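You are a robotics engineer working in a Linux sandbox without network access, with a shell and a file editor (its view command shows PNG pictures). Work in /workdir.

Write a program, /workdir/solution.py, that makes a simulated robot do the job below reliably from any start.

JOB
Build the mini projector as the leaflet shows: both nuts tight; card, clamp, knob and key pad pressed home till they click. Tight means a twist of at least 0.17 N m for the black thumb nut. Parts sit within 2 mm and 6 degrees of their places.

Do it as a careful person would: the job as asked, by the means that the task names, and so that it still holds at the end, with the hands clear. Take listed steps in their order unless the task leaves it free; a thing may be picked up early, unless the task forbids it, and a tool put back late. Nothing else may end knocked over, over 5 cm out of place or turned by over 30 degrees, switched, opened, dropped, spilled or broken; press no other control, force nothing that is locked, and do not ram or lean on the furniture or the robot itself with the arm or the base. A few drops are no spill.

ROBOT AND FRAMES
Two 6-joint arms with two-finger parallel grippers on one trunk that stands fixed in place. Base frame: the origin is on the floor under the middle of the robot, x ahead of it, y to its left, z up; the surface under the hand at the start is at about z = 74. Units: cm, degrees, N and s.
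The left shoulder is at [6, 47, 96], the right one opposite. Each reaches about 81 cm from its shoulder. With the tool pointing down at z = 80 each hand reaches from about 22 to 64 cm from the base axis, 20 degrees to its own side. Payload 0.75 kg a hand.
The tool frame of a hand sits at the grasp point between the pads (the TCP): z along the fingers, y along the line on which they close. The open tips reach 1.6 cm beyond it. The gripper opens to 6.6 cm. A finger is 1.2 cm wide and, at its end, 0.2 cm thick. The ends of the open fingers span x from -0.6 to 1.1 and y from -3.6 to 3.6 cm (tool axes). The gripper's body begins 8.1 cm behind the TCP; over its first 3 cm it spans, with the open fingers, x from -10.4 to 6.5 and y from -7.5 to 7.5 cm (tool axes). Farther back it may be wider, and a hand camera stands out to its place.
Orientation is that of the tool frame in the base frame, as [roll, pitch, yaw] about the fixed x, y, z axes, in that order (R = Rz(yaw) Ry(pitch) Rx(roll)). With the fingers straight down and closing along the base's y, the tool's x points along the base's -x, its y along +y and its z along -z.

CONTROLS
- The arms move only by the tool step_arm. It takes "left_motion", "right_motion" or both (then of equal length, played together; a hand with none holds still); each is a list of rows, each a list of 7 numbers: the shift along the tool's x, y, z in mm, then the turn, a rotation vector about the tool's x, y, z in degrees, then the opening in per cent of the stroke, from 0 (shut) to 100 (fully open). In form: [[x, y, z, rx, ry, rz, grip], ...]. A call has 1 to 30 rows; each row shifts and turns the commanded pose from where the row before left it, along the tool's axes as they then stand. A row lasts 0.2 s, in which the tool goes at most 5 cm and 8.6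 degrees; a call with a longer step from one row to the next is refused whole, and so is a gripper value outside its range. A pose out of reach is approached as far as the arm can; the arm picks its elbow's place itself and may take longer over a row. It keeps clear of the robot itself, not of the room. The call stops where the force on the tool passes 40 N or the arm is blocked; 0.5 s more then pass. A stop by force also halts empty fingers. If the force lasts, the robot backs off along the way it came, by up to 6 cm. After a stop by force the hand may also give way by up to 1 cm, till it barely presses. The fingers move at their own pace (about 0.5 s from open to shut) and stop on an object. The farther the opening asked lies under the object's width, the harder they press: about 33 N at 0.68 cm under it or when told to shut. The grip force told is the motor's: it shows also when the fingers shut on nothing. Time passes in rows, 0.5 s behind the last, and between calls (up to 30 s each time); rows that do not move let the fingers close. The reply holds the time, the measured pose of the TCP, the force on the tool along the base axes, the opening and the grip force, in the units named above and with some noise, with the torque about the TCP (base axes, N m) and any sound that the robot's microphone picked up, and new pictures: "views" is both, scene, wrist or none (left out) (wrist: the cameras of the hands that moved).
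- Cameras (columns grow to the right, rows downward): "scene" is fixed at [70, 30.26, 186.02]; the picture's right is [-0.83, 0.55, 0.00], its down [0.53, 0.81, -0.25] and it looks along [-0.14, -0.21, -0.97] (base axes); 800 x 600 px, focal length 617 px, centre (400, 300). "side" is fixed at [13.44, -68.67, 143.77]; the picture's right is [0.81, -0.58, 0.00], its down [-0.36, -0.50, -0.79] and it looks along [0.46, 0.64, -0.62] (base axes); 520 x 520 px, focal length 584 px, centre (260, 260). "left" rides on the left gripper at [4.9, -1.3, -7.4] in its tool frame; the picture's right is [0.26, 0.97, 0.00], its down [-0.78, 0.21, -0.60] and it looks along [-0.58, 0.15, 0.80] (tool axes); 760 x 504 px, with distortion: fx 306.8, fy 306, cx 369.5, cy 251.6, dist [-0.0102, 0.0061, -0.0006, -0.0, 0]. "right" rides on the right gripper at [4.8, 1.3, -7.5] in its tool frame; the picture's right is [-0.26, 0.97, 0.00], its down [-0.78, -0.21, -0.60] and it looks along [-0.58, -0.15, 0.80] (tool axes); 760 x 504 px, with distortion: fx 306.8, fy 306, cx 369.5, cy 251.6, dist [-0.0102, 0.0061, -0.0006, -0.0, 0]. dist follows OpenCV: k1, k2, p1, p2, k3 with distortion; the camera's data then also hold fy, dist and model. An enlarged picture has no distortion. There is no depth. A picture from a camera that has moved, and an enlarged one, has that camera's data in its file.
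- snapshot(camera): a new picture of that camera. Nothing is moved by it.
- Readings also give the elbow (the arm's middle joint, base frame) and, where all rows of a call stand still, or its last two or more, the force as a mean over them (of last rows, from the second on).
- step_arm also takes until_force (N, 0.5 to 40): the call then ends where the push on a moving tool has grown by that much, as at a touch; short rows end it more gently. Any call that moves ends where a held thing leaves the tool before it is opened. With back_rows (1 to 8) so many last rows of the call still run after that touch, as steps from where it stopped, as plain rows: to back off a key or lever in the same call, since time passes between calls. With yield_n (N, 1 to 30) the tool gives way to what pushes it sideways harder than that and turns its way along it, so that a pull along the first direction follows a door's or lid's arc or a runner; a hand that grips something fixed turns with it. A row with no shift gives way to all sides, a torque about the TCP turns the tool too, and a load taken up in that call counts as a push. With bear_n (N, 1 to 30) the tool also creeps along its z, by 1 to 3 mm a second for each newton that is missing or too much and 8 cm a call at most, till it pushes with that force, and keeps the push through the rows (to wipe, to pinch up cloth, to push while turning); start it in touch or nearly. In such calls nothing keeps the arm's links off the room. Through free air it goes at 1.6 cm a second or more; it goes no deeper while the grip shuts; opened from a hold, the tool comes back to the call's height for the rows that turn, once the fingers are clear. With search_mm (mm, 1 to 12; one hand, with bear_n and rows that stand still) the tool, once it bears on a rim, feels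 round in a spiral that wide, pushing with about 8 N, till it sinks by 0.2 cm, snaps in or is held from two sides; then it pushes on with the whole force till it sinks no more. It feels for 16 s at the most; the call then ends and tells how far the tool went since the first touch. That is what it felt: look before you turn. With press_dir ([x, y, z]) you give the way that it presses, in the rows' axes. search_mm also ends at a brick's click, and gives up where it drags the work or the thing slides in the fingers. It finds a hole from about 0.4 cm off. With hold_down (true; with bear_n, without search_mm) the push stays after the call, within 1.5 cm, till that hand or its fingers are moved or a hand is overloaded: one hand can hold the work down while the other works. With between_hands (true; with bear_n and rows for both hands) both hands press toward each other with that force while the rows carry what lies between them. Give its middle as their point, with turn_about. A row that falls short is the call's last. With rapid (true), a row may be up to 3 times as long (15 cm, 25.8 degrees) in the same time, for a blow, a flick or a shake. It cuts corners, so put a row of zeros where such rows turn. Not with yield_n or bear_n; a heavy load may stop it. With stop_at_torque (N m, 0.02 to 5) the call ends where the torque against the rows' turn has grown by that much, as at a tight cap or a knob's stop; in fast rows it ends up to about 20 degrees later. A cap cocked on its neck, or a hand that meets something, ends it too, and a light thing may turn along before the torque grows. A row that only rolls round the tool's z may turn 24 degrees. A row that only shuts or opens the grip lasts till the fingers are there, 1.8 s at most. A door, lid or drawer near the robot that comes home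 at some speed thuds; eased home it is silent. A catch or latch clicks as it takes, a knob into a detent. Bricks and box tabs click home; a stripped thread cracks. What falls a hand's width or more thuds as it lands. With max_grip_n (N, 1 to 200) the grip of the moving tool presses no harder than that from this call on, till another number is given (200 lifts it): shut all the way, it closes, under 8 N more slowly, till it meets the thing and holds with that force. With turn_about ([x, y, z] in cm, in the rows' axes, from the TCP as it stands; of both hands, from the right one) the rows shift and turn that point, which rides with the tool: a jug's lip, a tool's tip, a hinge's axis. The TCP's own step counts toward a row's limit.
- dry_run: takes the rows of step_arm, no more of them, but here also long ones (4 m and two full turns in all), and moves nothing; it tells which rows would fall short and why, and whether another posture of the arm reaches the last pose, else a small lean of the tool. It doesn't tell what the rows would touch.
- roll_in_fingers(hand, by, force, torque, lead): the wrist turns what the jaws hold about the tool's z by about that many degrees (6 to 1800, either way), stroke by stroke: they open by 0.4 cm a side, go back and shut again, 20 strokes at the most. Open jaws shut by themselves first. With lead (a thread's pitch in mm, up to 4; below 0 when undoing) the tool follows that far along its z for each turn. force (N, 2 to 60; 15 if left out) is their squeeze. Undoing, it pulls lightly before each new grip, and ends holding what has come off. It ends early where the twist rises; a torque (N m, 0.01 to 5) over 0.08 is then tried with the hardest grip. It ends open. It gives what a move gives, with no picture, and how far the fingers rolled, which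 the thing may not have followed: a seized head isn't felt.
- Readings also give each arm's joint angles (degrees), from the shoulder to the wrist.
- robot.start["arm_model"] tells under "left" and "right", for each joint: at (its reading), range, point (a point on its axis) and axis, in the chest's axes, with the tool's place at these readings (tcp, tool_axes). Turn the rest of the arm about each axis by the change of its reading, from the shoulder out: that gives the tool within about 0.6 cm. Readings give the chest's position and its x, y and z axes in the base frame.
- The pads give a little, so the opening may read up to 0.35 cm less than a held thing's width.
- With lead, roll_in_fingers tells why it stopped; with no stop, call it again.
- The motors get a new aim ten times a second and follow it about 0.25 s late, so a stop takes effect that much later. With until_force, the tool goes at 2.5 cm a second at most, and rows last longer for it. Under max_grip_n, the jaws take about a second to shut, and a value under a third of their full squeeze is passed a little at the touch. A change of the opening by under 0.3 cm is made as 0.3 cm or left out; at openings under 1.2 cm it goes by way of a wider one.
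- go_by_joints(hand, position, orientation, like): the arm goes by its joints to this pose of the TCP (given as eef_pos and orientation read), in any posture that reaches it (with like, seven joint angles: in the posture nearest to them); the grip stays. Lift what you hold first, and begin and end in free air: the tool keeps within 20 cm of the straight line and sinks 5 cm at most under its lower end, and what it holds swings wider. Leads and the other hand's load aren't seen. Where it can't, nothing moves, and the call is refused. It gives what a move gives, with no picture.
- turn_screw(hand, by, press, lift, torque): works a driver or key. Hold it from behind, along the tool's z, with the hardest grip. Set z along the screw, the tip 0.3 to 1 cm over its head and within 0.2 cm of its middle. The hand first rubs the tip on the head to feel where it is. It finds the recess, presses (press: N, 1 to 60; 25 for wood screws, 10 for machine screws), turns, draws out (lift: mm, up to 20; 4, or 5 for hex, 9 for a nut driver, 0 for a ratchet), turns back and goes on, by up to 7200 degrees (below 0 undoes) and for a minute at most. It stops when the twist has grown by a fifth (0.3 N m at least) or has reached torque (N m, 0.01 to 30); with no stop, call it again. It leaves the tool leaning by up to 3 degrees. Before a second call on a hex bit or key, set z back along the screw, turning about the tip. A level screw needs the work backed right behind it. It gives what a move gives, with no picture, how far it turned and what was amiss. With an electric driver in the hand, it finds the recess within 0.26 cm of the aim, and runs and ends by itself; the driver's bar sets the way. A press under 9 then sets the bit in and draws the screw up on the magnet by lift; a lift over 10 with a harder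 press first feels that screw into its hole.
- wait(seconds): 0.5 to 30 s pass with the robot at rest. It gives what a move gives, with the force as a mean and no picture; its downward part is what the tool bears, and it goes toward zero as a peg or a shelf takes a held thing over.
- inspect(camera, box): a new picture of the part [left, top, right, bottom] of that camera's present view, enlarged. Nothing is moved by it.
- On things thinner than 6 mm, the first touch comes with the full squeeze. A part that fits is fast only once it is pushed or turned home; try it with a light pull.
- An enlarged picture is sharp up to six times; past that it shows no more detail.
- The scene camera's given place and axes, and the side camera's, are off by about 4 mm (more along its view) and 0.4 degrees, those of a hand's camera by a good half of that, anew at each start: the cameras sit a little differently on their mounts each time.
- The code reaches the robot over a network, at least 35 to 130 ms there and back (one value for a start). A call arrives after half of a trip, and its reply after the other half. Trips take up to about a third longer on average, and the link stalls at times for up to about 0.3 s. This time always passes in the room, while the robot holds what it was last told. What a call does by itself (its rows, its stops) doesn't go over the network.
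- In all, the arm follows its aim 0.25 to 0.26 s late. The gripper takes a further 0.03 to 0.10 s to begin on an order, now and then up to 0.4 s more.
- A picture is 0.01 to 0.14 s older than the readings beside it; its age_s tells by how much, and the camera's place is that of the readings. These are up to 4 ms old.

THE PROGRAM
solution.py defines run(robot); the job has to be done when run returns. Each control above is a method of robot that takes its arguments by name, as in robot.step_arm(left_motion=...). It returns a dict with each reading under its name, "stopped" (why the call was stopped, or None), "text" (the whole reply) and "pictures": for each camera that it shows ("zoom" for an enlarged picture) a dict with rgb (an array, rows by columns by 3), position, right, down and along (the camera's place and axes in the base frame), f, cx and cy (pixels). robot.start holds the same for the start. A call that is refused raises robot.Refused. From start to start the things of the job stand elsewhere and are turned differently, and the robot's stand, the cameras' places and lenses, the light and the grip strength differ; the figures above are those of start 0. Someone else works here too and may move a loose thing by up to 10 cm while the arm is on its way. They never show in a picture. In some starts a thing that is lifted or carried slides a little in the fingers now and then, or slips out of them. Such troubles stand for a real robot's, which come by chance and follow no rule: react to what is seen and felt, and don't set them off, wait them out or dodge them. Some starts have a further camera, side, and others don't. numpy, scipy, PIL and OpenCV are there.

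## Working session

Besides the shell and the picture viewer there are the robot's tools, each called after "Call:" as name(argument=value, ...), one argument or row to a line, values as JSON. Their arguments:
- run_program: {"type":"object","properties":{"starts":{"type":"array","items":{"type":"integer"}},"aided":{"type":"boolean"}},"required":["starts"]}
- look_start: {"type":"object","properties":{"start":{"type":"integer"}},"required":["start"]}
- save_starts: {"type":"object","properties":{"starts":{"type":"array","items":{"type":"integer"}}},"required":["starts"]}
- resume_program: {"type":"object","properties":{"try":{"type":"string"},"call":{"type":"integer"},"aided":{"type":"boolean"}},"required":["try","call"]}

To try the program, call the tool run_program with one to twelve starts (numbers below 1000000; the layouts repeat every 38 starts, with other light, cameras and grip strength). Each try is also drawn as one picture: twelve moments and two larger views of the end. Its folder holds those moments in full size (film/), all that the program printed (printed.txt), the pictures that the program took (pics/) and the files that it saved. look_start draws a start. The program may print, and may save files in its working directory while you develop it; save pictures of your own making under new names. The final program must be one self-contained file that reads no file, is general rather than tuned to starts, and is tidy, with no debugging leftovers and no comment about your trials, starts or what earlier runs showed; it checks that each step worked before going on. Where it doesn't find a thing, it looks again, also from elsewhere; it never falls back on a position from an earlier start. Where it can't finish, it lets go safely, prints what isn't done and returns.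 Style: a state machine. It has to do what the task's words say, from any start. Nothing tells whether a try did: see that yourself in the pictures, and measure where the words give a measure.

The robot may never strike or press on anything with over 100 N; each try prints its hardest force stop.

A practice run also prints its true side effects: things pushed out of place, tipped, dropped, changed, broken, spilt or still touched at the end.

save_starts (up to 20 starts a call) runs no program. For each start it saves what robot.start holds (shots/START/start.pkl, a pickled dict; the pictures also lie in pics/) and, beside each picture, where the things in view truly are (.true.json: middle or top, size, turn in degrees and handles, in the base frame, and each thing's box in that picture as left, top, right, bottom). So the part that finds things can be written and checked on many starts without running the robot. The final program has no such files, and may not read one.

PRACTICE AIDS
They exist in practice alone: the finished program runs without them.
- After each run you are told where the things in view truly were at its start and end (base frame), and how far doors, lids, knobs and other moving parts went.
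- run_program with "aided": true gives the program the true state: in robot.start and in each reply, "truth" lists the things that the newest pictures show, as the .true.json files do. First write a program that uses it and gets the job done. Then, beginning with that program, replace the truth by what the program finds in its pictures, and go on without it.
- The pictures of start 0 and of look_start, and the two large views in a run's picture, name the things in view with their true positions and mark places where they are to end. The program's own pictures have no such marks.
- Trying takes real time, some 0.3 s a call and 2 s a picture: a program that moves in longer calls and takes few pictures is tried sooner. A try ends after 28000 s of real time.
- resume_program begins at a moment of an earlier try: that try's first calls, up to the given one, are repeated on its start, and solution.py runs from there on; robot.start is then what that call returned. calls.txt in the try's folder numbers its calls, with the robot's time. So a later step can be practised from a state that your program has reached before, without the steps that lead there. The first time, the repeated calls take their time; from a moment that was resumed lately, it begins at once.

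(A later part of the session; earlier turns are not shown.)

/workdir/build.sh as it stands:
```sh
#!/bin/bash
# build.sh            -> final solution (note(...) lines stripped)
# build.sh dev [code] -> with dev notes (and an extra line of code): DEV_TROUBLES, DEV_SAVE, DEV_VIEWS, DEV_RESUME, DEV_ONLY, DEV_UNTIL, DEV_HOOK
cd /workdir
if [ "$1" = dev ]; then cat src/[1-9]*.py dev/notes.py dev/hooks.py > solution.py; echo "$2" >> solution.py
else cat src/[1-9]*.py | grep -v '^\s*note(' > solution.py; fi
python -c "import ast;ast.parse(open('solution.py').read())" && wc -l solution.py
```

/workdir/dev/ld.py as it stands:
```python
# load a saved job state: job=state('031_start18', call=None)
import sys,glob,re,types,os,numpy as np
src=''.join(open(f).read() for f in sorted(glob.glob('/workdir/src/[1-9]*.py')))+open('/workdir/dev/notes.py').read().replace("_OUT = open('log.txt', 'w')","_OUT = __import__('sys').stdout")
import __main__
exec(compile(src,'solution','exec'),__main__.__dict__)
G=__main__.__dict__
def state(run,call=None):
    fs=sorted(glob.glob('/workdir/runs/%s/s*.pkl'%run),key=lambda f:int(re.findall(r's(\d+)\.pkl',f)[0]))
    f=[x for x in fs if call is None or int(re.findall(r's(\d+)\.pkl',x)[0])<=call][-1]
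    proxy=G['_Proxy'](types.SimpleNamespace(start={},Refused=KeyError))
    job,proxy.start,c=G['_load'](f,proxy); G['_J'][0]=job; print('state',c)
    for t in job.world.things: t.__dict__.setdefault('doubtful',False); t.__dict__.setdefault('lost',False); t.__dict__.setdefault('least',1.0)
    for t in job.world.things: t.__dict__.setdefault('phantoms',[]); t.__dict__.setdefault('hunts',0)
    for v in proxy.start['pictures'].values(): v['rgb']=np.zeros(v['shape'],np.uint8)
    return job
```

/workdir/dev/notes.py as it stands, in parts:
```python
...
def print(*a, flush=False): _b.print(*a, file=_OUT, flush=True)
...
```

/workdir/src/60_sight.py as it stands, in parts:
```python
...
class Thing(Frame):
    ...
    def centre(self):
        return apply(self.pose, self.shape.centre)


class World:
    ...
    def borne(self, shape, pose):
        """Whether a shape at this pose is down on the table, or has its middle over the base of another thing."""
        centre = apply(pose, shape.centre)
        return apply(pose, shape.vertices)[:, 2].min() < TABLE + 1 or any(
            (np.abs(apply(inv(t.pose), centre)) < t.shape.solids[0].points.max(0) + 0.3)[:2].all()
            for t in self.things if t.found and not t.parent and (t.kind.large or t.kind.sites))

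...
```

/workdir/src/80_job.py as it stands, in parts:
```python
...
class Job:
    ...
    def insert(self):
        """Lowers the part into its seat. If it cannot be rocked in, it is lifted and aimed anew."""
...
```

Call:
resume_program(
  try="064_start318",
  call=611,
  aided=true,
)

```text
start 318: the program ran to its end; ended at 1320 s after 141 calls; force stops 0; side effects: none; picture: runs/066_start318/film.png
truly, at the start (base frame, cm): projector chassis middle [42.5, 1.0, 77.5], turned 96.0 degrees; finned lamp block middle [44.7, 29.9, 76.2], turned -33.0 degrees; reflector funnel middle [42.9, 42.5, 76.2], turned 62.0 degrees; grooved lens plate middle [53.7, 31.4, 76.8], turned -92.0 degrees; orange heat filter middle [53.3, 23.4, 76.8], turned -92.0 degrees; blue picture panel middle [53.8, 35.4, 76.8], turned -92.0 degrees; grooved lens plate middle [53.1, 19.4, 76.8], turned -92.0 degrees; green framed mirror middle [53.5, 27.4, 76.8], turned -92.0 degrees; cooling fan middle [58.2, 1.1, 76.0], turned 168.0 degrees; green main board middle [42.0, 22.7, 75.0], turned 39.0 degrees; speaker middle [24.9, 29.6, 75.1], turned 144.0 degrees; projector lens middle [55.1, -6.6, 75.8], turned -56.0 degrees; white projector cover middle [51.7, -37.0, 77.4], turned 51.0 degrees; red driver card middle [25.7, 20.4, 75.8], turned -76.0 degrees; yellow lens clamp middle [25.7, 6.8, 74.6], turned -23.0 degrees; black thumb nut middle [48.3, -18.6, 74.6], turned 76.0 degrees
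truly, at the end (base frame, cm): projector chassis middle [35.3, -3.1, 77.5], turned -75.0 degrees; finned lamp block middle [35.7, 5.0, 77.0], turned -76.0 degrees; reflector funnel middle [36.4, 2.1, 77.0], turned -76.0 degrees; grooved lens plate middle [37.0, -0.2, 77.0], turned 105.0 degrees; orange heat filter middle [37.4, -1.5, 77.0], turned -75.0 degrees; blue picture panel middle [37.7, -2.9, 77.0], turned 105.0 degrees; grooved lens plate middle [38.1, -4.2, 77.0], turned -75.0 degrees; green framed mirror middle [39.1, -8.1, 77.0], turned -30.0 degrees; cooling fan middle [30.5, 2.5, 76.8], turned -75.0 degrees; green main board middle [31.2, -1.2, 76.3], turned -75.0 degrees; speaker middle [32.3, -5.2, 75.9], turned -76.0 degrees; projector lens middle [32.1, -9.8, 77.4], turned -75.0 degrees; white projector cover middle [35.4, -3.1, 79.0], turned -75.0 degrees; red driver card middle [32.2, -0.5, 76.8], turned -76.0 degrees; yellow lens clamp middle [34.7, -9.2, 77.2], turned 105.0 degrees; black thumb nut middle [42.2, -9.9, 80.6], turned 92.0 degrees
```

Call:
resume_program(
  try="064_start318",
  call=676,
  aided=true,
)

```text
start 318: the program ran to its end; ended at 1480 s after 145 calls; force stops 0; side effects: none; picture: runs/067_start318/film.png
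truly, at the start (base frame, cm): projector chassis middle [42.5, 1.0, 77.5], turned 96.0 degrees; finned lamp block middle [44.7, 29.9, 76.2], turned -33.0 degrees; reflector funnel middle [42.9, 42.5, 76.2], turned 62.0 degrees; grooved lens plate middle [53.7, 31.4, 76.8], turned -92.0 degrees; orange heat filter middle [53.3, 23.4, 76.8], turned -92.0 degrees; blue picture panel middle [53.8, 35.4, 76.8], turned -92.0 degrees; grooved lens plate middle [53.1, 19.4, 76.8], turned -92.0 degrees; green framed mirror middle [53.5, 27.4, 76.8], turned -92.0 degrees; cooling fan middle [58.2, 1.1, 76.0], turned 168.0 degrees; green main board middle [42.0, 22.7, 75.0], turned 39.0 degrees; speaker middle [24.9, 29.6, 75.1], turned 144.0 degrees; projector lens middle [55.1, -6.6, 75.8], turned -56.0 degrees; white projector cover middle [51.7, -37.0, 77.4], turned 51.0 degrees; red driver card middle [25.7, 20.4, 75.8], turned -76.0 degrees; yellow lens clamp middle [25.7, 6.8, 74.6], turned -23.0 degrees; black thumb nut middle [48.3, -18.6, 74.6], turned 76.0 degrees
truly, at the end (base frame, cm): projector chassis middle [35.9, -1.4, 77.5], turned -84.0 degrees; projector lens middle [31.8, -7.6, 77.4], turned -84.0 degrees; white projector cover middle [35.9, -1.3, 79.0], turned -84.0 degrees; black thumb nut middle [41.6, -9.1, 80.6], turned 83.0 degrees; black thumb nut middle [30.1, 6.5, 80.6], turned -75.0 degrees; teal focus knob middle [33.1, -7.4, 80.7], turned -1.0 degrees; grey key pad middle [39.5, 2.0, 80.8], turned 96.0 degrees; yellow eyepiece middle [28.0, 93.5, 77.1], turned -90.0 degrees; lens fluid bottle middle [46.0, 79.0, 78.0], turned -90.0 degrees
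```

```bash
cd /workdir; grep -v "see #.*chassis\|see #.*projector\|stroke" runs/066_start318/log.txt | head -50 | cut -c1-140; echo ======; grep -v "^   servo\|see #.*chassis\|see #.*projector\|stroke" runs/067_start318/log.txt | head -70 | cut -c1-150
```

```text
RESUMED t=1099 cpu=1 c611
CHOOSE t=1099 cpu=1 c611
   plan nut right w2.2 lean0->(29,5)0
APPROACH t=1099 cpu=1 c611
   see #1 nut 0.44 d=[1.0 0.5 -1.1] [-0.0 0.2 3.2] err [-160 -165 -61]
   turns nut [0.00]
GRASP t=1104 cpu=1 c615
   servo [0.1 0.1 1.5]
   see #2 nut 0.43 d=[0.3 0.3 -0.8] [0.3 0.3 -1.3] err [-160 -165 -61]
   servo [0.1 -0.7 -0.3] [0.6 -0.0 0.2]
   grip 2.04 of 2.20 f=30.2
LIFT t=1111 cpu=1 c620
CARRY t=1114 cpu=1 c621
   see #3 nut 0.48 d=[0.4 -0.3 -1.4] [-0.4 2.7 1.0] err [-129 144 53]
INSERT t=1117 cpu=1 c623
   servo [-2.1 -0.1 -3.3]
   see #5 nut 0.46 d=[0.2 -0.2 -0.5] [-1.3 1.7 0.4] err [-126 142 26]
   servo [-0.0 1.0 5.2] [0.6 1.2 1.1] [-0.4 -1.1 -4.4]
   DOWN h 0.93 of 1.00 xy[-0.4 -1.2] F[0 1 1] RIM
   ROCK1 h 0.93 -> 0.47 xy[1.3 0.3] F[3 3 3] 
   see #7 nut 0.50 d=[-0.1 -0.1 -0.4] [-1.1 1.6 0.2] err [-134 143 5]
RELEASE t=1126 cpu=2 c630
SCREW t=1128 cpu=2 c631
   servo [1.1 -0.8 0.3] [0.8 0.5 -1.0]
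   servo [0.4 -0.3 -0.1]
   servo [1.6 -0.8 -1.3] [1.7 -0.9 -1.5] [1.7 -0.9 -1.7] [1.7 -1.4 -1.9] [1.7 -1.8 -2.0] [1.4 -2.3 -1.4]
   servo [-0.2 -0.7 -1.3] [0.7 1.4 -1.3] [-0.3 -0.0 -1.4]
   servo [-0.1 -1.0 -0.8]
   servo [1.9 3.1 2.1] [0.5 -0.0 2.3] [-0.5 -2.3 -1.5] [2.7 0.2 -1.5] [1.9 -1.6 -1.6] [0.0 -2.2 -1.9]
   TEXT c693 stopped in row 28 (right hand): the torque grew by the amount asked; the commanded pose is now the measured one
   servo [0.1 -0.3 -0.3]
VERIFY t=1234 cpu=3 c698
   SEATED nut [165.8 100.3 -1.0] OFF
CHOOSE t=1234 cpu=3 c699
   plan keypad right w3.8 lean12->(38,1)12
APPROACH t=1234 cpu=3 c699
   see #16 keypad 0.71 d=[1.1 0.2 0.8] [-0.1 -0.3 -0.1] 
   turns keypad [0.71 0.14]
GRASP t=1240 cpu=4 c703
   servo [-0.1 0.2 0.7]
   see #17 keypad 0.63 d=[0.4 0.5 -0.2] [0.0 -0.6 -0.0] 
   servo [0.3 0.3 0.7] [0.9 -0.1 0.4]
   grip 3.68 of 3.80 f=30.5
LIFT t=1247 cpu=4 c708
CARRY t=1250 cpu=4 c709
   see #18 keypad 0.61 d=[0.3 0.3 -1.6] [0.3 0.6 -0.4] 
INSERT t=1259 cpu=4 c712
   servo [-0.6 -1.4 -3.0]
   see #20 keypad 0.64 d=[0.0 0.0 -0.3] [0.0 -0.5 -0.0] 
   servo [-0.5 0.1 -1.2] [0.1 -0.2 0.1] [0.5 -0.3 -0.6]
======
RESUMED t=1208 cpu=0 c676
CHOOSE t=1208 cpu=0 c676
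SURVEY t=1208 cpu=0 c676
   enter projector 0.53 [35.4 -2.8] -80
CHOOSE t=1221 cpu=1 c680
SCREW t=1221 cpu=1 c680
   see #2 nut 0.10 d=[2.3 4.4 -1.3] [-2.3 1.8 -0.2] err [-18 -63 63]
   see #3 nut 0.11 d=[2.3 4.4 -1.5] [-1.8 1.6 -0.3] err [-18 -63 63]
screw: the nut does not show on its stud
RECOVER t=1235 cpu=1 c684
CHOOSE t=1238 cpu=1 c686
SURVEY t=1238 cpu=1 c686
   enter nut 0.49 [31.2 10.8] 3
CHOOSE t=1250 cpu=2 c690
EXAMINE t=1250 cpu=2 c690
   RIVALS #4 nut r0:0.46 r1:0.27 r2:0.20 r0:0.15 [31.1 10.8 74.5] | tilt 5 true 0 [31.3, 11.1, 74.6]
   RIVALS #5 nut r0:0.48 r1:0.28 r0:0.20 r0:0.18 [31.1 10.9 74.5] | tilt 1 true 0 [31.3, 11.1, 74.6]
CHOOSE t=1266 cpu=8 c695
   plan nut left w2.2 lean0->(29,5)0
APPROACH t=1266 cpu=8 c695
   see #6 nut 0.51 d=[-0.2 0.2 -0.4] [1.9 0.1 2.2] err [-2 -2 -0]
   turns nut [0.00]
GRASP t=1274 cpu=8 c698
   see #7 nut 0.53 d=[0.3 -0.5 -0.7] [0.6 0.2 1.3] err [-2 -3 -1]
   grip 2.08 of 2.20 f=30.4
LIFT t=1282 cpu=8 c705
CARRY t=1285 cpu=8 c706
   see #8 nut 0.46 d=[1.0 -0.8 -2.4] [2.1 -1.3 -1.1] err [-3 -2 -3]
INSERT t=1287 cpu=9 c708
   see #10 nut 0.44 d=[0.5 -0.3 -1.2] [0.7 -0.5 -1.0] err [-3 -2 -2]
   DOWN h 0.74 of 1.00 xy[0.1 0.9] F[1 1 3] 
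   ROCK1 h 0.74 -> 0.35 xy[0.6 -0.9] F[1 -1 4] 
   see #12 nut 0.42 d=[0.6 -0.2 -0.1] [-1.2 1.5 0.2] err [-2 -2 -2]
RELEASE t=1297 cpu=9 c715
SCREW t=1298 cpu=9 c716
   TRUTH c719 black thumb nut [31.3 11.1 74.6] -> [29.4 4.8 81.2] tilt 0 yaw -60.0
   TRUTH c740 black thumb nut [29.4 4.8 81.0] -> [29.6 5.3 80.9] tilt 0 yaw 63.0
   TEXT c763 stopped in row 28 (left hand): the torque grew by the amount asked; the commanded pose is now the measured one
VERIFY t=1386 cpu=10 c767
   SEATED nut [-0.6 0.5 -1.0]
CHOOSE t=1386 cpu=10 c768
   plan keypad right w3.8 lean12->(39,2)12
APPROACH t=1399 cpu=11 c771
   see #21 keypad 0.67 d=[1.0 -0.1 0.1] [0.0 0.0 0.1] err [-7 -2 1]
   turns keypad [0.67 0.14]
GRASP t=1403 cpu=11 c774
   see #22 keypad 0.62 d=[0.3 0.6 -0.2] [0.1 -0.4 0.1] err [-7 -1 1]
   grip 3.68 of 3.80 f=24.7
LIFT t=1410 cpu=11 c779
CARRY t=1412 cpu=11 c780
   see #23 keypad 0.58 d=[-0.4 0.2 -0.9] [-0.2 0.6 -0.3] err [-4 -4 -0]
INSERT t=1421 cpu=11 c783
   see #25 keypad 0.55 d=[-0.0 0.1 -0.3] [0.2 0.1 0.0] err [-5 -3 -0]
   DOWN h -0.00 of 0.50 xy[0.0 -0.5] F[-0 0 1] 
   see #27 keypad 0.54 d=[0.0 0.1 -0.3] [0.5 -0.6 0.0] err [-4 -3 -1]
PRESS t=1428 cpu=12 c790
   press 10 h -0.04 F[0 1 4] 
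   TEXT c791 heard: snap
   press 15 h -0.18 F[5 6 15] CLICK
   press 0 h -0.18 F[5 6 15] CLICK
RELEASE t=1429 cpu=12 c791
   TEXT c794 stopped in row 4 (right hand): the held thing left the tool; the commanded pose is now the measured one
VERIFY t=1434 cpu=12 c795
   SEATED keypad [-0.1 0.4 0.2]
CHOOSE t=1434 cpu=12 c795
   plan knob right w2.7 lean38->(33,-8)38
APPROACH t=1434 cpu=13 c795
   TRUTH c799 grey key pad [25.7 -35.3 74.7] -> [39.5 2.1 80.8] tilt 0 yaw 96.0
   see #28 knob 0.46 d=[2.0 -0.7 -1.0] [0.1 -0.2 -0.7] err [-7 -1 -1]
   turns knob [0.00]
```

```bash
cd /workdir/dev && export OMP_NUM_THREADS=1 OPENBLAS_NUM_THREADS=1 && cat > /tmp/t.py <<'E'
import sys; sys.path.insert(0,'/workdir/dev')
from ld import *
for run,cs in (('064_start318',(695,700,735,762,792)),('064_start372',(720,740,760,800))):
  for c in cs:
    job=state(run,c); w=job.world
    for t in w.things:
        if t.name=='nut' and not t.seated: print(run,c,t.found,t.centre.round(1),w.borne(t.shape,t.pose))
job=state('064_start318',67)
print([(t.name,job.world.borne(t.shape,t.pose)) for t in job.world.things if t.found])
E
python /tmp/t.py 2>&1 | grep -v "^state"; cd .. && ./build.sh dev "DEV_TROUBLES=20; DEV_SAVE=1; DEV_VIEWS=1"
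```

```text
064_start318 695 True [29.2 -9.1 80.6] False
064_start318 700 True [29.7 -9.7 79.8] False
064_start318 735 True [29.5 -9.6 79.7] False
064_start318 762 True [29.5 -9.6 78.7] False
064_start318 792 True [29.9 -9.4 78.6] False
064_start372 720 True [43.9  4.2 74.6] True
064_start372 740 False [28.5  7.8 81.4] True
064_start372 760 True [25.9 -6.3 78.4] False
064_start372 800 True [25.7 -6.1 78.7] False
[('leaflet', np.True_), ('cover', np.True_), ('chassis', np.True_), ('rack', np.True_), ('stand', np.True_), ('cradle', np.True_), ('board', np.True_), ('speaker', np.True_), ('card', np.True_), ('funnel', np.True_), ('lamp', np.True_), ('orange plate', np.True_), ('white plate', np.True_), ('blue plate', np.True_), ('mirror', np.True_), ('fan', np.True_), ('lens', np.True_), ('clamp', np.True_), ('nut', np.True_), ('keypad', np.True_), ('knob', np.True_), ('white plate', np.True_), ('nut', np.True_)]
3147 solution.py
```

Call:
run_program(
  starts=[320,389,340,319,302,333,329,315,362,398,399,355],
  aided=true,
)

```text
start 320: the program ran to its end; ended at 1217 s after 728 calls; force stops 0; side effects: none; picture: runs/068_start320/film.png
truly, at the start (base frame, cm): projector chassis middle [41.2, -10.3, 77.5], turned 178.0 degrees; finned lamp block middle [54.6, 7.9, 76.2], turned -32.0 degrees; reflector funnel middle [28.1, 33.1, 76.2], turned -2.0 degrees; grooved lens plate middle [45.9, 29.7, 76.8], turned -90.0 degrees; orange heat filter middle [45.9, 21.7, 76.8], turned -90.0 degrees; blue picture panel middle [45.8, 33.7, 76.8], turned -90.0 degrees; grooved lens plate middle [45.9, 17.7, 76.8], turned -90.0 degrees; green framed mirror middle [45.9, 25.7, 76.8], turned -90.0 degrees; cooling fan middle [33.1, 25.8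, 76.0], turned -8.0 degrees; green main board middle [62.2, -11.4, 75.0], turned 124.0 degrees; speaker middle [28.3, 0.3, 75.1], turned -158.0 degrees; projector lens middle [46.6, 1.4, 75.8], turned 119.0 degrees; white projector cover middle [58.8, -30.5, 77.4], turned -88.0 degrees; red driver card middle [35.5, 16.7, 75.8], turned -61.0 degrees; yellow lens clamp middle [36.2, 2.9, 74.6], turned 154.0 degrees; black thumb nut middle [49.0, -35.7, 74.6], turned -109.0 degrees
truly, at the end (base frame, cm): projector chassis middle [33.3, -2.7, 77.5], turned -78.0 degrees; finned lamp block middle [34.1, 5.3, 77.0], turned -78.0 degrees; reflector funnel middle [34.7, 2.5, 77.0], turned -78.0 degrees; grooved lens plate middle [35.2, 0.1, 77.0], turned -78.0 degrees; orange heat filter middle [35.5, -1.2, 77.0], turned -78.0 degrees; blue picture panel middle [35.7, -2.6, 77.0], turned 102.0 degrees; grooved lens plate middle [36.1, -4.0, 77.0], turned -78.0 degrees; green framed mirror middle [36.9, -7.9, 77.0], turned 147.0 degrees; cooling fan middle [28.8, 3.1, 76.8], turned -78.0 degrees; green main board middle [29.3, -0.6, 76.3], turned -79.0 degrees; speaker middle [30.2, -4.7, 75.9], turned -78.0 degrees; projector lens middle [29.9, -9.3, 77.4], turned -79.0 degrees; white projector cover middle [33.4, -2.7, 79.0], turned -78.0 degrees; red driver card middle [30.3, 0.0, 76.9], turned -79.0 degrees; yellow lens clamp middle [32.4, -8.8, 77.2], turned -78.0 degrees; black thumb nut middle [26.8, 4.5, 80.6], turned -177.0 degrees

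start 389: the program ran to its end; ended at 1353 s after 831 calls; force stops 0; side effects: none; picture: runs/068_start389/film.png
truly, at the start (base frame, cm): projector chassis middle [47.2, 16.1, 77.5], turned -1.0 degrees; finned lamp block middle [41.2, 27.4, 76.2], turned 118.0 degrees; reflector funnel middle [62.4, 25.0, 76.2], turned -72.0 degrees; grooved lens plate middle [53.0, 46.0, 76.8], turned -90.0 degrees; orange heat filter middle [53.0, 38.0, 76.8], turned -90.0 degrees; blue picture panel middle [53.0, 50.0, 76.8], turned -90.0 degrees; grooved lens plate middle [53.0, 34.0, 76.8], turned -90.0 degrees; green framed mirror middle [53.0, 42.0, 76.8], turned -90.0 degrees; cooling fan middle [57.7, 2.8, 76.0], turned 156.0 degrees; green main board middle [44.3, 35.0, 75.0], turned -47.0 degrees; speaker middle [30.7, 21.9, 75.1], turned 119.0 degrees; projector lens middle [29.0, -2.4, 75.8], turned 26.0 degrees; white projector cover middle [58.2, -17.7, 77.4], turned -81.0 degrees; red driver card middle [33.0, 35.6, 75.8], turned -61.0 degrees; yellow lens clamp middle [28.6, -14.6, 74.6], turned 128.0 degrees; black thumb nut middle [39.6, -27.3, 74.6], turned -75.0 degrees
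truly, at the end (base frame, cm): projector chassis middle [36.6, 7.5, 77.5], turned -151.0 degrees; finned lamp block middle [44.5, 9.2, 77.0], turned -151.0 degrees; reflector funnel middle [42.0, 7.8, 77.0], turned -151.0 degrees; grooved lens plate middle [39.9, 6.6, 77.0], turned -151.0 degrees; orange heat filter middle [38.7, 5.9, 77.0], turned -151.0 degrees; blue picture panel middle [37.5, 5.3, 77.0], turned -151.0 degrees; grooved lens plate middle [36.2, 4.6, 77.0], turned -151.0 degrees; green framed mirror middle [32.7, 2.7, 77.0], turned -106.0 degrees; cooling fan middle [40.9, 13.6, 76.8], turned -151.0 degrees; green main board middle [37.5, 12.0, 76.3], turned -151.0 degrees; speaker middle [33.8, 10.0, 75.9], turned 29.0 degrees; projector lens middle [29.3, 8.9, 77.4], turned -152.0 degrees; white projector cover middle [36.7, 7.6, 79.0], turned -151.0 degrees; red driver card middle [38.4, 11.2, 76.8], turned 28.0 degrees; yellow lens clamp middle [30.6, 6.6, 77.2], turned -152.0 degrees; black thumb nut middle [41.6, 16.0, 80.6], turned 107.0 degrees

start 340: the program ran to its end; ended at 1310 s after 787 calls; force stops 0; side effects: none; picture: runs/068_start340/film.png
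truly, at the start (base frame, cm): projector chassis middle [49.5, -1.1, 77.5], turned -111.0 degrees; finned lamp block middle [27.1, 0.0, 76.2], turned -180.0 degrees; reflector funnel middle [63.8, 14.4, 76.2], turned -11.0 degrees; grooved lens plate middle [52.2, 35.2, 76.8], turned -96.0 degrees; orange heat filter middle [51.4, 27.3, 76.8], turned -96.0 degrees; blue picture panel middle [52.6, 39.2, 76.8], turned -96.0 degrees; grooved lens plate middle [51.0, 23.3, 76.8], turned -96.0 degrees; green framed mirror middle [51.8, 31.3, 76.8], turned -96.0 degrees; cooling fan middle [33.2, 32.4, 76.0], turned -75.0 degrees; green main board middle [39.5, 21.4, 75.0], turned 71.0 degrees; speaker middle [63.3, 20.7, 75.1], turned -83.0 degrees; projector lens middle [52.7, -19.0, 75.8], turned 21.0 degrees; white projector cover middle [64.8, -38.3, 77.4], turned 174.0 degrees; red driver card middle [30.8, 16.2, 75.8], turned -53.0 degrees; yellow lens clamp middle [62.4, -22.1, 74.6], turned -55.0 degrees; black thumb nut middle [37.9, -32.3, 74.6], turned 48.0 degrees
truly, at the end (base frame, cm): projector chassis middle [35.0, 1.9, 77.5], turned -94.0 degrees; finned lamp block middle [37.9, 9.4, 77.0], turned -94.0 degrees; reflector funnel middle [37.8, 6.5, 77.0], turned -94.0 degrees; grooved lens plate middle [37.6, 4.1, 77.0], turned -94.0 degrees; orange heat filter middle [37.5, 2.7, 77.0], turned 86.0 degrees; blue picture panel middle [37.4, 1.3, 77.0], turned 86.0 degrees; grooved lens plate middle [37.3, -0.1, 77.0], turned 86.0 degrees; green framed mirror middle [37.0, -4.0, 77.0], turned 131.0 degrees; cooling fan middle [32.2, 8.8, 76.8], turned -94.0 degrees; green main board middle [31.8, 5.1, 76.3], turned -94.0 degrees; speaker middle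 [31.5, 0.8, 75.9], turned -94.0 degrees; projector lens middle [29.9, -3.5, 77.4], turned -94.0 degrees; white projector cover middle [35.0, 2.0, 79.0], turned -94.0 degrees; red driver card middle [32.9, 5.4, 76.8], turned 85.0 degrees; yellow lens clamp middle [32.5, -3.7, 77.2], turned -94.0 degrees; black thumb nut middle [39.4, -6.7, 80.6], turned -53.0 degrees

start 319: the program ran to its end; ended at 1432 s after 779 calls; force stops 0; side effects: none; picture: runs/068_start319/film.png
truly, at the start (base frame, cm): projector chassis middle [45.0, 3.0, 77.5], turned -90.0 degrees; finned lamp block middle [67.1, 29.4, 76.2], turned 155.0 degrees; reflector funnel middle [56.1, 2.8, 76.2], turned 64.0 degrees; grooved lens plate middle [51.5, 35.6, 76.8], turned -94.0 degrees; orange heat filter middle [50.9, 27.6, 76.8], turned -94.0 degrees; blue picture panel middle [51.8, 39.5, 76.8], turned -94.0 degrees; grooved lens plate middle [50.6, 23.6, 76.8], turned -94.0 degrees; green framed mirror middle [51.2, 31.6, 76.8], turned -94.0 degrees; cooling fan middle [29.0, 43.3, 76.0], turned -73.0 degrees; green main board middle [61.0, 39.2, 75.0], turned 130.0 degrees; speaker middle [34.0, 35.8, 75.1], turned 177.0 degrees; projector lens middle [51.1, -11.2, 75.8], turned -106.0 degrees; white projector cover middle [50.8, -31.5, 77.4], turned -175.0 degrees; red driver card middle [33.3, 18.2, 75.8], turned -99.0 degrees; yellow lens clamp middle [32.0, -17.8, 74.6], turned 100.0 degrees; black thumb nut middle [31.8, 8.2, 74.6], turned -111.0 degrees
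truly, at the end (base frame, cm): projector chassis middle [35.4, 0.2, 77.5], turned 4.0 degrees; finned lamp block middle [27.5, 2.1, 77.0], turned 4.0 degrees; reflector funnel middle [30.5, 2.3, 77.0], turned 4.0 degrees; grooved lens plate middle [32.8, 2.4, 77.0], turned 4.0 degrees; orange heat filter middle [34.2, 2.5, 77.0], turned -176.0 degrees; blue picture panel middle [35.7, 2.6, 77.0], turned -176.0 degrees; grooved lens plate middle [37.1, 2.7, 77.0], turned -176.0 degrees; green framed mirror middle [41.0, 3.0, 77.0], turned 49.0 degrees; cooling fan middle [29.0, -3.6, 76.8], turned 4.0 degrees; green main board middle [32.7, -3.5, 76.3], turned 4.0 degrees; speaker middle [36.9, -3.2, 75.9], turned 4.0 degrees; projector lens middle [41.5, -4.1, 77.4], turned 4.0 degrees; white projector cover middle [35.4, 0.1, 79.0], turned 4.0 degrees; red driver card middle [32.2, -2.4, 76.8], turned -177.0 degrees; yellow lens clamp middle [41.3, -1.6, 77.2], turned -176.0 degrees; black thumb nut middle [43.4, 5.7, 80.6], turned -4.0 degrees

start 302: the program ran to its end; ended at 1160 s after 692 calls; force stops 0; side effects: none; picture: runs/068_start302/film.png
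truly, at the start (base frame, cm): projector chassis middle [49.5, -1.1, 77.5], turned -111.0 degrees; finned lamp block middle [27.1, 0.0, 76.2], turned -180.0 degrees; reflector funnel middle [63.8, 14.4, 76.2], turned -11.0 degrees; grooved lens plate middle [52.2, 35.2, 76.8], turned -96.0 degrees; orange heat filter middle [51.4, 27.3, 76.8], turned -96.0 degrees; blue picture panel middle [52.6, 39.2, 76.8], turned -96.0 degrees; grooved lens plate middle [51.0, 23.3, 76.8], turned -96.0 degrees; green framed mirror middle [51.8, 31.3, 76.8], turned -96.0 degrees; cooling fan middle [33.2, 32.4, 76.0], turned -75.0 degrees; green main board middle [39.5, 21.4, 75.0], turned 71.0 degrees; speaker middle [63.3, 20.7, 75.1], turned -83.0 degrees; projector lens middle [52.7, -19.0, 75.8], turned 21.0 degrees; white projector cover middle [64.8, -38.3, 77.4], turned 174.0 degrees; red driver card middle [30.8, 16.2, 75.8], turned -53.0 degrees; yellow lens clamp middle [62.4, -22.1, 74.6], turned -55.0 degrees; black thumb nut middle [37.9, -32.3, 74.6], turned 48.0 degrees
truly, at the end (base frame, cm): projector chassis middle [35.6, 0.8, 77.5], turned -106.0 degrees; finned lamp block middle [40.0, 7.5, 77.0], turned -106.0 degrees; reflector funnel middle [39.2, 4.6, 77.0], turned -106.0 degrees; grooved lens plate middle [38.5, 2.4, 77.0], turned 74.0 degrees; orange heat filter middle [38.2, 1.1, 77.0], turned 74.0 degrees; blue picture panel middle [37.8, -0.3, 77.0], turned -106.0 degrees; grooved lens plate middle [37.4, -1.6, 77.0], turned -106.0 degrees; green framed mirror middle [36.2, -5.5, 77.0], turned -61.0 degrees; cooling fan middle [34.2, 8.0, 76.8], turned 74.0 degrees; green main board middle [33.0, 4.5, 76.3], turned -106.0 degrees; speaker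 middle [31.9, 0.5, 75.9], turned -106.0 degrees; projector lens middle [29.5, -3.5, 77.4], turned -106.0 degrees; white projector cover middle [35.5, 0.8, 79.0], turned -106.0 degrees; red driver card middle [34.2, 4.6, 76.8], turned 73.0 degrees; yellow lens clamp middle [32.0, -4.2, 77.2], turned -106.0 degrees; black thumb nut middle [38.1, -8.6, 80.6], turned 88.0 degrees

start 333: the program ran to its end; ended at 1223 s after 745 calls; force stops 0; side effects: none; picture: runs/068_start333/film.png
truly, at the start (base frame, cm): projector chassis middle [49.5, -3.9, 77.5], turned -156.0 degrees; finned lamp block middle [35.1, 25.2, 76.2], turned -156.0 degrees; reflector funnel middle [41.1, 30.5, 76.2], turned 6.0 degrees; grooved lens plate middle [53.0, 26.6, 76.8], turned -104.0 degrees; orange heat filter middle [51.1, 18.9, 76.8], turned -104.0 degrees; blue picture panel middle [54.0, 30.5, 76.8], turned -104.0 degrees; grooved lens plate middle [50.1, 15.0, 76.8], turned -104.0 degrees; green framed mirror middle [52.0, 22.7, 76.8], turned -104.0 degrees; cooling fan middle [42.4, 41.4, 76.0], turned 4.0 degrees; green main board middle [25.7, 5.3, 75.0], turned -69.0 degrees; speaker middle [33.8, -0.7, 75.1], turned 80.0 degrees; projector lens middle [34.8, -44.8, 75.8], turned -68.0 degrees; white projector cover middle [48.0, -32.3, 77.4], turned -89.0 degrees; red driver card middle [33.4, 16.7, 75.8], turned -91.0 degrees; yellow lens clamp middle [22.4, -19.7, 76.4], turned -83.0 degrees; black thumb nut middle [33.7, -33.2, 74.6], turned -62.0 degrees
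truly, at the end (base frame, cm): projector chassis middle [32.9, -3.1, 77.5], turned -61.0 degrees; finned lamp block middle [31.3, 4.8, 77.0], turned -61.0 degrees; reflector funnel middle [32.7, 2.2, 77.0], turned -61.0 degrees; grooved lens plate middle [33.8, 0.2, 77.0], turned -60.0 degrees; orange heat filter middle [34.5, -1.1, 77.0], turned 119.0 degrees; blue picture panel middle [35.2, -2.3, 77.0], turned 120.0 degrees; grooved lens plate middle [35.9, -3.5, 77.0], turned -60.0 degrees; green framed mirror middle [37.9, -6.9, 77.0], turned 164.0 degrees; cooling fan middle [26.8, 1.0, 76.8], turned -61.0 degrees; green main board middle [28.5, -2.3, 76.3], turned -61.0 degrees; speaker middle [30.6, -6.0, 75.9], turned -61.0 degrees; projector lens middle [31.6, -10.5, 77.4], turned -61.0 degrees; white projector cover middle [32.9, -3.1, 79.0], turned -61.0 degrees; red driver card middle [29.2, -1.4, 76.8], turned -62.0 degrees; yellow lens clamp middle [33.9, -9.2, 77.2], turned -61.0 degrees; black thumb nut middle [41.3, -7.9, 80.6], turned -95.0 degrees

start 329: the program ran to its end; ended at 1428 s after 825 calls; force stops 0; side effects: none; picture: runs/068_start329/film.png
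truly, at the start (base frame, cm): projector chassis middle [40.0, 10.2, 77.5], turned -72.0 degrees; finned lamp block middle [36.5, 40.4, 76.2], turned -51.0 degrees; reflector funnel middle [48.1, 62.6, 76.2], turned 147.0 degrees; grooved lens plate middle [53.9, 45.7, 76.8], turned -70.0 degrees; orange heat filter middle [56.6, 38.1, 76.8], turned -70.0 degrees; blue picture panel middle [52.5, 49.4, 76.8], turned -70.0 degrees; grooved lens plate middle [58.0, 34.4, 76.8], turned -70.0 degrees; green framed mirror middle [55.3, 41.9, 76.8], turned -70.0 degrees; cooling fan middle [56.4, 22.4, 76.0], turned -102.0 degrees; green main board middle [68.6, 39.9, 75.0], turned 29.0 degrees; speaker middle [54.3, 15.5, 75.1], turned -61.0 degrees; projector lens middle [66.2, 4.1, 75.8], turned -117.0 degrees; white projector cover middle [69.2, -22.8, 77.4], turned 104.0 degrees; red driver card middle [34.0, 25.6, 75.8], turned -111.0 degrees; yellow lens clamp middle [54.0, 8.4, 74.6], turned 46.0 degrees; black thumb nut middle [63.5, 13.1, 74.6], turned -109.0 degrees
truly, at the end (base frame, cm): projector chassis middle [39.2, 14.4, 77.5], turned -120.0 degrees; finned lamp block middle [45.1, 19.8, 77.0], turned -120.0 degrees; reflector funnel middle [43.7, 17.3, 77.0], turned -120.0 degrees; grooved lens plate middle [42.5, 15.2, 77.0], turned -120.0 degrees; orange heat filter middle [41.8, 14.0, 77.0], turned -120.0 degrees; blue picture panel middle [41.1, 12.8, 77.0], turned -120.0 degrees; grooved lens plate middle [40.3, 11.6, 77.0], turned -120.0 degrees; green framed mirror middle [38.3, 8.2, 77.0], turned -75.0 degrees; cooling fan middle [39.7, 21.7, 76.8], turned 60.0 degrees; green main board middle [37.6, 18.7, 76.3], turned -120.0 degrees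; speaker middle [35.5, 15.0, 75.9], turned 60.0 degrees; projector lens middle [32.2, 11.7, 77.4], turned -120.0 degrees; white projector cover middle [39.1, 14.4, 79.0], turned -120.0 degrees; red driver card middle [38.8, 18.4, 76.8], turned -122.0 degrees; yellow lens clamp middle [34.4, 10.4, 77.2], turned -121.0 degrees; black thumb nut middle [39.1, 24.1, 80.6], turned 155.0 degrees

start 315: the program ran to its end; ended at 1244 s after 763 calls; force stops 0; side effects: none; picture: runs/068_start315/film.png
truly, at the start (base frame, cm): projector chassis middle [49.8, 12.9, 77.5], turned 1.0 degrees; finned lamp block middle [33.8, 39.2, 76.2], turned -95.0 degrees; reflector funnel middle [28.4, 45.4, 76.2], turned -39.0 degrees; grooved lens plate middle [47.3, 51.0, 76.8], turned -79.0 degrees; orange heat filter middle [48.8, 43.1, 76.8], turned -79.0 degrees; blue picture panel middle [46.5, 54.9, 76.8], turned -79.0 degrees; grooved lens plate middle [49.5, 39.2, 76.8], turned -79.0 degrees; green framed mirror middle [48.0, 47.1, 76.8], turned -79.0 degrees; cooling fan middle [64.2, 28.6, 76.0], turned 11.0 degrees; green main board middle [34.5, 10.0, 75.0], turned -110.0 degrees; speaker middle [37.2, 23.1, 75.1], turned 132.0 degrees; projector lens middle [30.0, 0.3, 75.8], turned -131.0 degrees; white projector cover middle [62.4, -23.9, 77.4], turned -77.0 degrees; red driver card middle [29.6, 29.0, 75.8], turned -67.0 degrees; yellow lens clamp middle [37.0, -16.3, 74.6], turned -107.0 degrees; black thumb nut middle [55.7, -2.6, 74.6], turned -109.0 degrees
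truly, at the end (base frame, cm): projector chassis middle [34.9, 5.9, 77.5], turned -178.0 degrees; finned lamp block middle [42.7, 3.7, 77.0], turned -178.0 degrees; reflector funnel middle [39.8, 3.7, 77.0], turned -178.0 degrees; grooved lens plate middle [37.4, 3.6, 77.0], turned -178.0 degrees; orange heat filter middle [36.0, 3.6, 77.0], turned -178.0 degrees; blue picture panel middle [34.6, 3.5, 77.0], turned -178.0 degrees; grooved lens plate middle [33.2, 3.5, 77.0], turned -178.0 degrees; green framed mirror middle [29.2, 3.3, 77.0], turned -133.0 degrees; cooling fan middle [41.4, 9.4, 76.8], turned 2.0 degrees; green main board middle [37.7, 9.5, 76.3], turned -178.0 degrees; speaker middle [33.5, 9.4, 75.9], turned -178.0 degrees; projector lens middle [29.0, 10.4, 77.4], turned -178.0 degrees; white projector cover middle [34.9, 5.9, 79.0], turned -178.0 degrees; red driver card middle [38.1, 8.4, 76.8], turned 1.0 degrees; yellow lens clamp middle [29.1, 7.8, 77.2], turned -178.0 degrees; black thumb nut middle [43.2, 11.2, 80.6], turned 0.0 degrees

start 362: the program ran to its end; ended at 1258 s after 729 calls; force stops 0; side effects: none; picture: runs/068_start362/film.png
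truly, at the start (base frame, cm): projector chassis middle [38.3, 8.5, 77.5], turned -88.0 degrees; finned lamp block middle [28.5, 36.5, 76.2], turned -149.0 degrees; reflector funnel middle [56.5, 38.8, 76.2], turned -161.0 degrees; grooved lens plate middle [48.6, 44.1, 76.8], turned -92.0 degrees; orange heat filter middle [48.4, 36.1, 76.8], turned -92.0 degrees; blue picture panel middle [48.8, 48.1, 76.8], turned -92.0 degrees; grooved lens plate middle [48.3, 32.1, 76.8], turned -92.0 degrees; green framed mirror middle [48.5, 40.1, 76.8], turned -92.0 degrees; cooling fan middle [32.1, 46.2, 76.0], turned 178.0 degrees; green main board middle [55.5, 12.0, 75.0], turned -117.0 degrees; speaker middle [40.2, 23.2, 75.1], turned -4.0 degrees; projector lens middle [31.7, -26.6, 75.8], turned -33.0 degrees; white projector cover middle [49.1, -24.4, 77.4], turned 177.0 degrees; red driver card middle [25.9, 18.4, 75.8], turned -62.0 degrees; yellow lens clamp middle [51.7, 3.4, 74.6], turned 99.0 degrees; black thumb nut middle [26.1, -12.9, 74.6], turned 13.0 degrees
truly, at the end (base frame, cm): projector chassis middle [31.8, 3.6, 77.5], turned -150.0 degrees; finned lamp block middle [39.7, 5.4, 77.0], turned -150.0 degrees; reflector funnel middle [37.1, 3.9, 77.0], turned -150.0 degrees; grooved lens plate middle [35.1, 2.7, 77.0], turned -150.0 degrees; orange heat filter middle [33.9, 2.0, 77.0], turned -150.0 degrees; blue picture panel middle [32.6, 1.3, 77.0], turned -150.0 degrees; grooved lens plate middle [31.4, 0.7, 77.0], turned -151.0 degrees; green framed mirror middle [28.0, -1.3, 77.0], turned -105.0 degrees; cooling fan middle [35.9, 9.8, 76.8], turned 30.0 degrees; green main board middle [32.6, 8.1, 76.3], turned -150.0 degrees; speaker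 middle [29.0, 6.0, 75.9], turned -150.0 degrees; projector lens middle [24.5, 4.9, 77.4], turned -150.0 degrees; white projector cover middle [31.9, 3.7, 79.0], turned -150.0 degrees; yellow lens clamp middle [25.7, 2.6, 77.2], turned -150.0 degrees; black thumb nut middle [27.1, -4.8, 80.6], turned 94.0 degrees; black thumb nut middle [36.6, 12.1, 80.6], turned 153.0 degrees

start 398: the program ran to its end; ended at 1476 s after 923 calls; force stops 0; side effects: none; picture: runs/068_start398/film.png
truly, at the start (base frame, cm): projector chassis middle [51.2, 4.7, 77.5], turned -98.0 degrees; finned lamp block middle [69.4, 20.0, 76.2], turned 1.0 degrees; reflector funnel middle [48.9, 37.7, 76.2], turned -173.0 degrees; grooved lens plate middle [56.6, 38.0, 76.8], turned -90.0 degrees; orange heat filter middle [56.7, 30.0, 76.8], turned -90.0 degrees; blue picture panel middle [56.6, 42.0, 76.8], turned -90.0 degrees; grooved lens plate middle [56.7, 26.0, 76.8], turned -90.0 degrees; green framed mirror middle [56.6, 34.0, 76.8], turned -90.0 degrees; cooling fan middle [34.6, 14.1, 76.0], turned 69.0 degrees; green main board middle [37.7, 20.1, 75.0], turned -10.0 degrees; speaker middle [71.0, 37.6, 75.1], turned -57.0 degrees; projector lens middle [66.4, 8.5, 75.8], turned 135.0 degrees; white projector cover middle [69.5, -30.4, 77.4], turned 52.0 degrees; red driver card middle [46.2, 25.7, 75.8], turned -79.0 degrees; yellow lens clamp middle [37.4, 0.7, 74.6], turned 55.0 degrees; black thumb nut middle [54.0, -39.7, 74.6], turned -103.0 degrees
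truly, at the end (base frame, cm): projector chassis middle [38.6, 6.3, 77.5], turned -121.0 degrees; finned lamp block middle [44.6, 11.7, 77.0], turned -121.0 degrees; reflector funnel middle [43.1, 9.2, 77.0], turned -121.0 degrees; grooved lens plate middle [41.9, 7.2, 77.0], turned -121.0 degrees; orange heat filter middle [41.1, 6.0, 77.0], turned -121.0 degrees; blue picture panel middle [40.4, 4.8, 77.0], turned 59.0 degrees; grooved lens plate middle [39.7, 3.6, 77.0], turned -121.0 degrees; green framed mirror middle [37.6, 0.1, 77.0], turned -76.0 degrees; cooling fan middle [39.2, 13.7, 76.8], turned -121.0 degrees; green main board middle [37.1, 10.6, 76.3], turned -122.0 degrees; speaker middle [35.0, 7.1, 75.9], turned -122.0 degrees; projector lens middle [31.6, 3.9, 77.4], turned -122.0 degrees; white projector cover middle [38.5, 6.3, 79.0], turned -121.0 degrees; red driver card middle [38.3, 10.4, 76.9], turned -122.0 degrees; yellow lens clamp middle [33.8, 2.5, 77.2], turned -122.0 degrees; black thumb nut middle [38.5, -3.4, 80.6], turned -40.0 degrees

start 399: the program ran to its end; ended at 1288 s after 750 calls; force stops 0; side effects: none; picture: runs/068_start399/film.png
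truly, at the start (base frame, cm): projector chassis middle [38.7, 10.9, 77.5], turned -94.0 degrees; finned lamp block middle [53.0, 16.2, 76.2], turned 152.0 degrees; reflector funnel middle [51.0, 53.1, 76.2], turned 4.0 degrees; grooved lens plate middle [48.0, 41.0, 76.8], turned -90.0 degrees; orange heat filter middle [48.0, 33.0, 76.8], turned -90.0 degrees; blue picture panel middle [48.0, 45.0, 76.8], turned -90.0 degrees; grooved lens plate middle [48.0, 29.0, 76.8], turned -90.0 degrees; green framed mirror middle [48.0, 37.0, 76.8], turned -90.0 degrees; cooling fan middle [26.0, 34.6, 76.0], turned -156.0 degrees; green main board middle [34.8, 29.5, 75.0], turned 61.0 degrees; speaker middle [43.9, 52.4, 75.1], turned 117.0 degrees; projector lens middle [53.5, 2.4, 75.8], turned 26.0 degrees; white projector cover middle [49.5, -29.6, 77.4], turned -98.0 degrees; red driver card middle [25.9, 23.9, 75.8], turned -79.0 degrees; yellow lens clamp middle [24.6, 6.0, 74.6], turned 73.0 degrees; black thumb nut middle [50.5, -7.2, 74.6], turned -50.0 degrees
truly, at the end (base frame, cm): projector chassis middle [33.8, 6.0, 77.5], turned -106.0 degrees; finned lamp block middle [38.1, 12.8, 77.0], turned -106.0 degrees; reflector funnel middle [37.3, 10.0, 77.0], turned -105.0 degrees; grooved lens plate middle [36.7, 7.7, 77.0], turned -105.0 degrees; orange heat filter middle [36.3, 6.4, 77.0], turned -105.0 degrees; blue picture panel middle [36.0, 5.0, 77.0], turned 74.0 degrees; grooved lens plate middle [35.6, 3.7, 77.0], turned 74.0 degrees; green framed mirror middle [34.5, -0.2, 77.0], turned 119.0 degrees; cooling fan middle [32.3, 13.3, 76.8], turned 74.0 degrees; green main board middle [31.2, 9.7, 76.3], turned -106.0 degrees; speaker middle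 [30.1, 5.7, 75.9], turned 75.0 degrees; projector lens middle [27.7, 1.7, 77.4], turned -106.0 degrees; white projector cover middle [33.8, 6.0, 79.0], turned -106.0 degrees; red driver card middle [32.3, 9.8, 76.9], turned 74.0 degrees; yellow lens clamp middle [30.2, 1.0, 77.2], turned -106.0 degrees; black thumb nut middle [36.4, -3.3, 80.6], turned -163.0 degrees

start 355: the program ran to its end; ended at 1614 s after 935 calls; force stops 0; side effects: none; picture: runs/068_start355/film.png
truly, at the start (base frame, cm): projector chassis middle [51.7, -2.3, 77.5], turned -176.0 degrees; finned lamp block middle [39.8, 32.5, 76.2], turned 65.0 degrees; reflector funnel middle [40.2, 9.4, 76.2], turned 26.0 degrees; grooved lens plate middle [62.0, 33.6, 76.8], turned -79.0 degrees; orange heat filter middle [63.5, 25.7, 76.8], turned -79.0 degrees; blue picture panel middle [61.3, 37.5, 76.8], turned -79.0 degrees; grooved lens plate middle [64.3, 21.8, 76.8], turned -79.0 degrees; green framed mirror middle [62.8, 29.6, 76.8], turned -79.0 degrees; cooling fan middle [51.4, 8.3, 76.0], turned -97.0 degrees; green main board middle [66.3, 9.2, 75.0], turned -158.0 degrees; speaker middle [36.1, 41.3, 75.1], turned 13.0 degrees; projector lens middle [68.4, -8.6, 75.8], turned -72.0 degrees; white projector cover middle [61.6, -24.7, 77.4], turned -95.0 degrees; red driver card middle [44.5, 22.7, 75.8], turned -113.0 degrees; yellow lens clamp middle [36.4, -0.8, 74.6], turned 113.0 degrees; black thumb nut middle [50.4, -27.1, 74.6], turned 99.0 degrees
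truly, at the end (base frame, cm): projector chassis middle [34.5, -0.1, 77.5], turned -94.0 degrees; finned lamp block middle [37.3, 7.4, 77.0], turned -93.0 degrees; reflector funnel middle [37.2, 4.4, 77.0], turned -94.0 degrees; grooved lens plate middle [37.0, 2.1, 77.0], turned 86.0 degrees; orange heat filter middle [36.9, 0.7, 77.0], turned -94.0 degrees; blue picture panel middle [36.9, -0.7, 77.0], turned -94.0 degrees; grooved lens plate middle [36.8, -2.1, 77.0], turned -94.0 degrees; green framed mirror middle [36.5, -6.1, 77.0], turned -49.0 degrees; cooling fan middle [31.6, 6.7, 76.8], turned 86.0 degrees; green main board middle [31.2, 3.0, 76.3], turned -94.0 degrees; speaker middle [30.9, -1.2, 75.9], turned 87.0 degrees; projector lens middle [29.5, -5.6, 77.4], turned -93.0 degrees; white projector cover middle [34.4, -0.1, 79.0], turned -94.0 degrees; red driver card middle [32.3, 3.3, 76.8], turned 86.0 degrees; yellow lens clamp middle [32.0, -5.8, 77.2], turned -94.0 degrees; black thumb nut middle [30.0, 8.6, 80.6], turned -92.0 degrees
```

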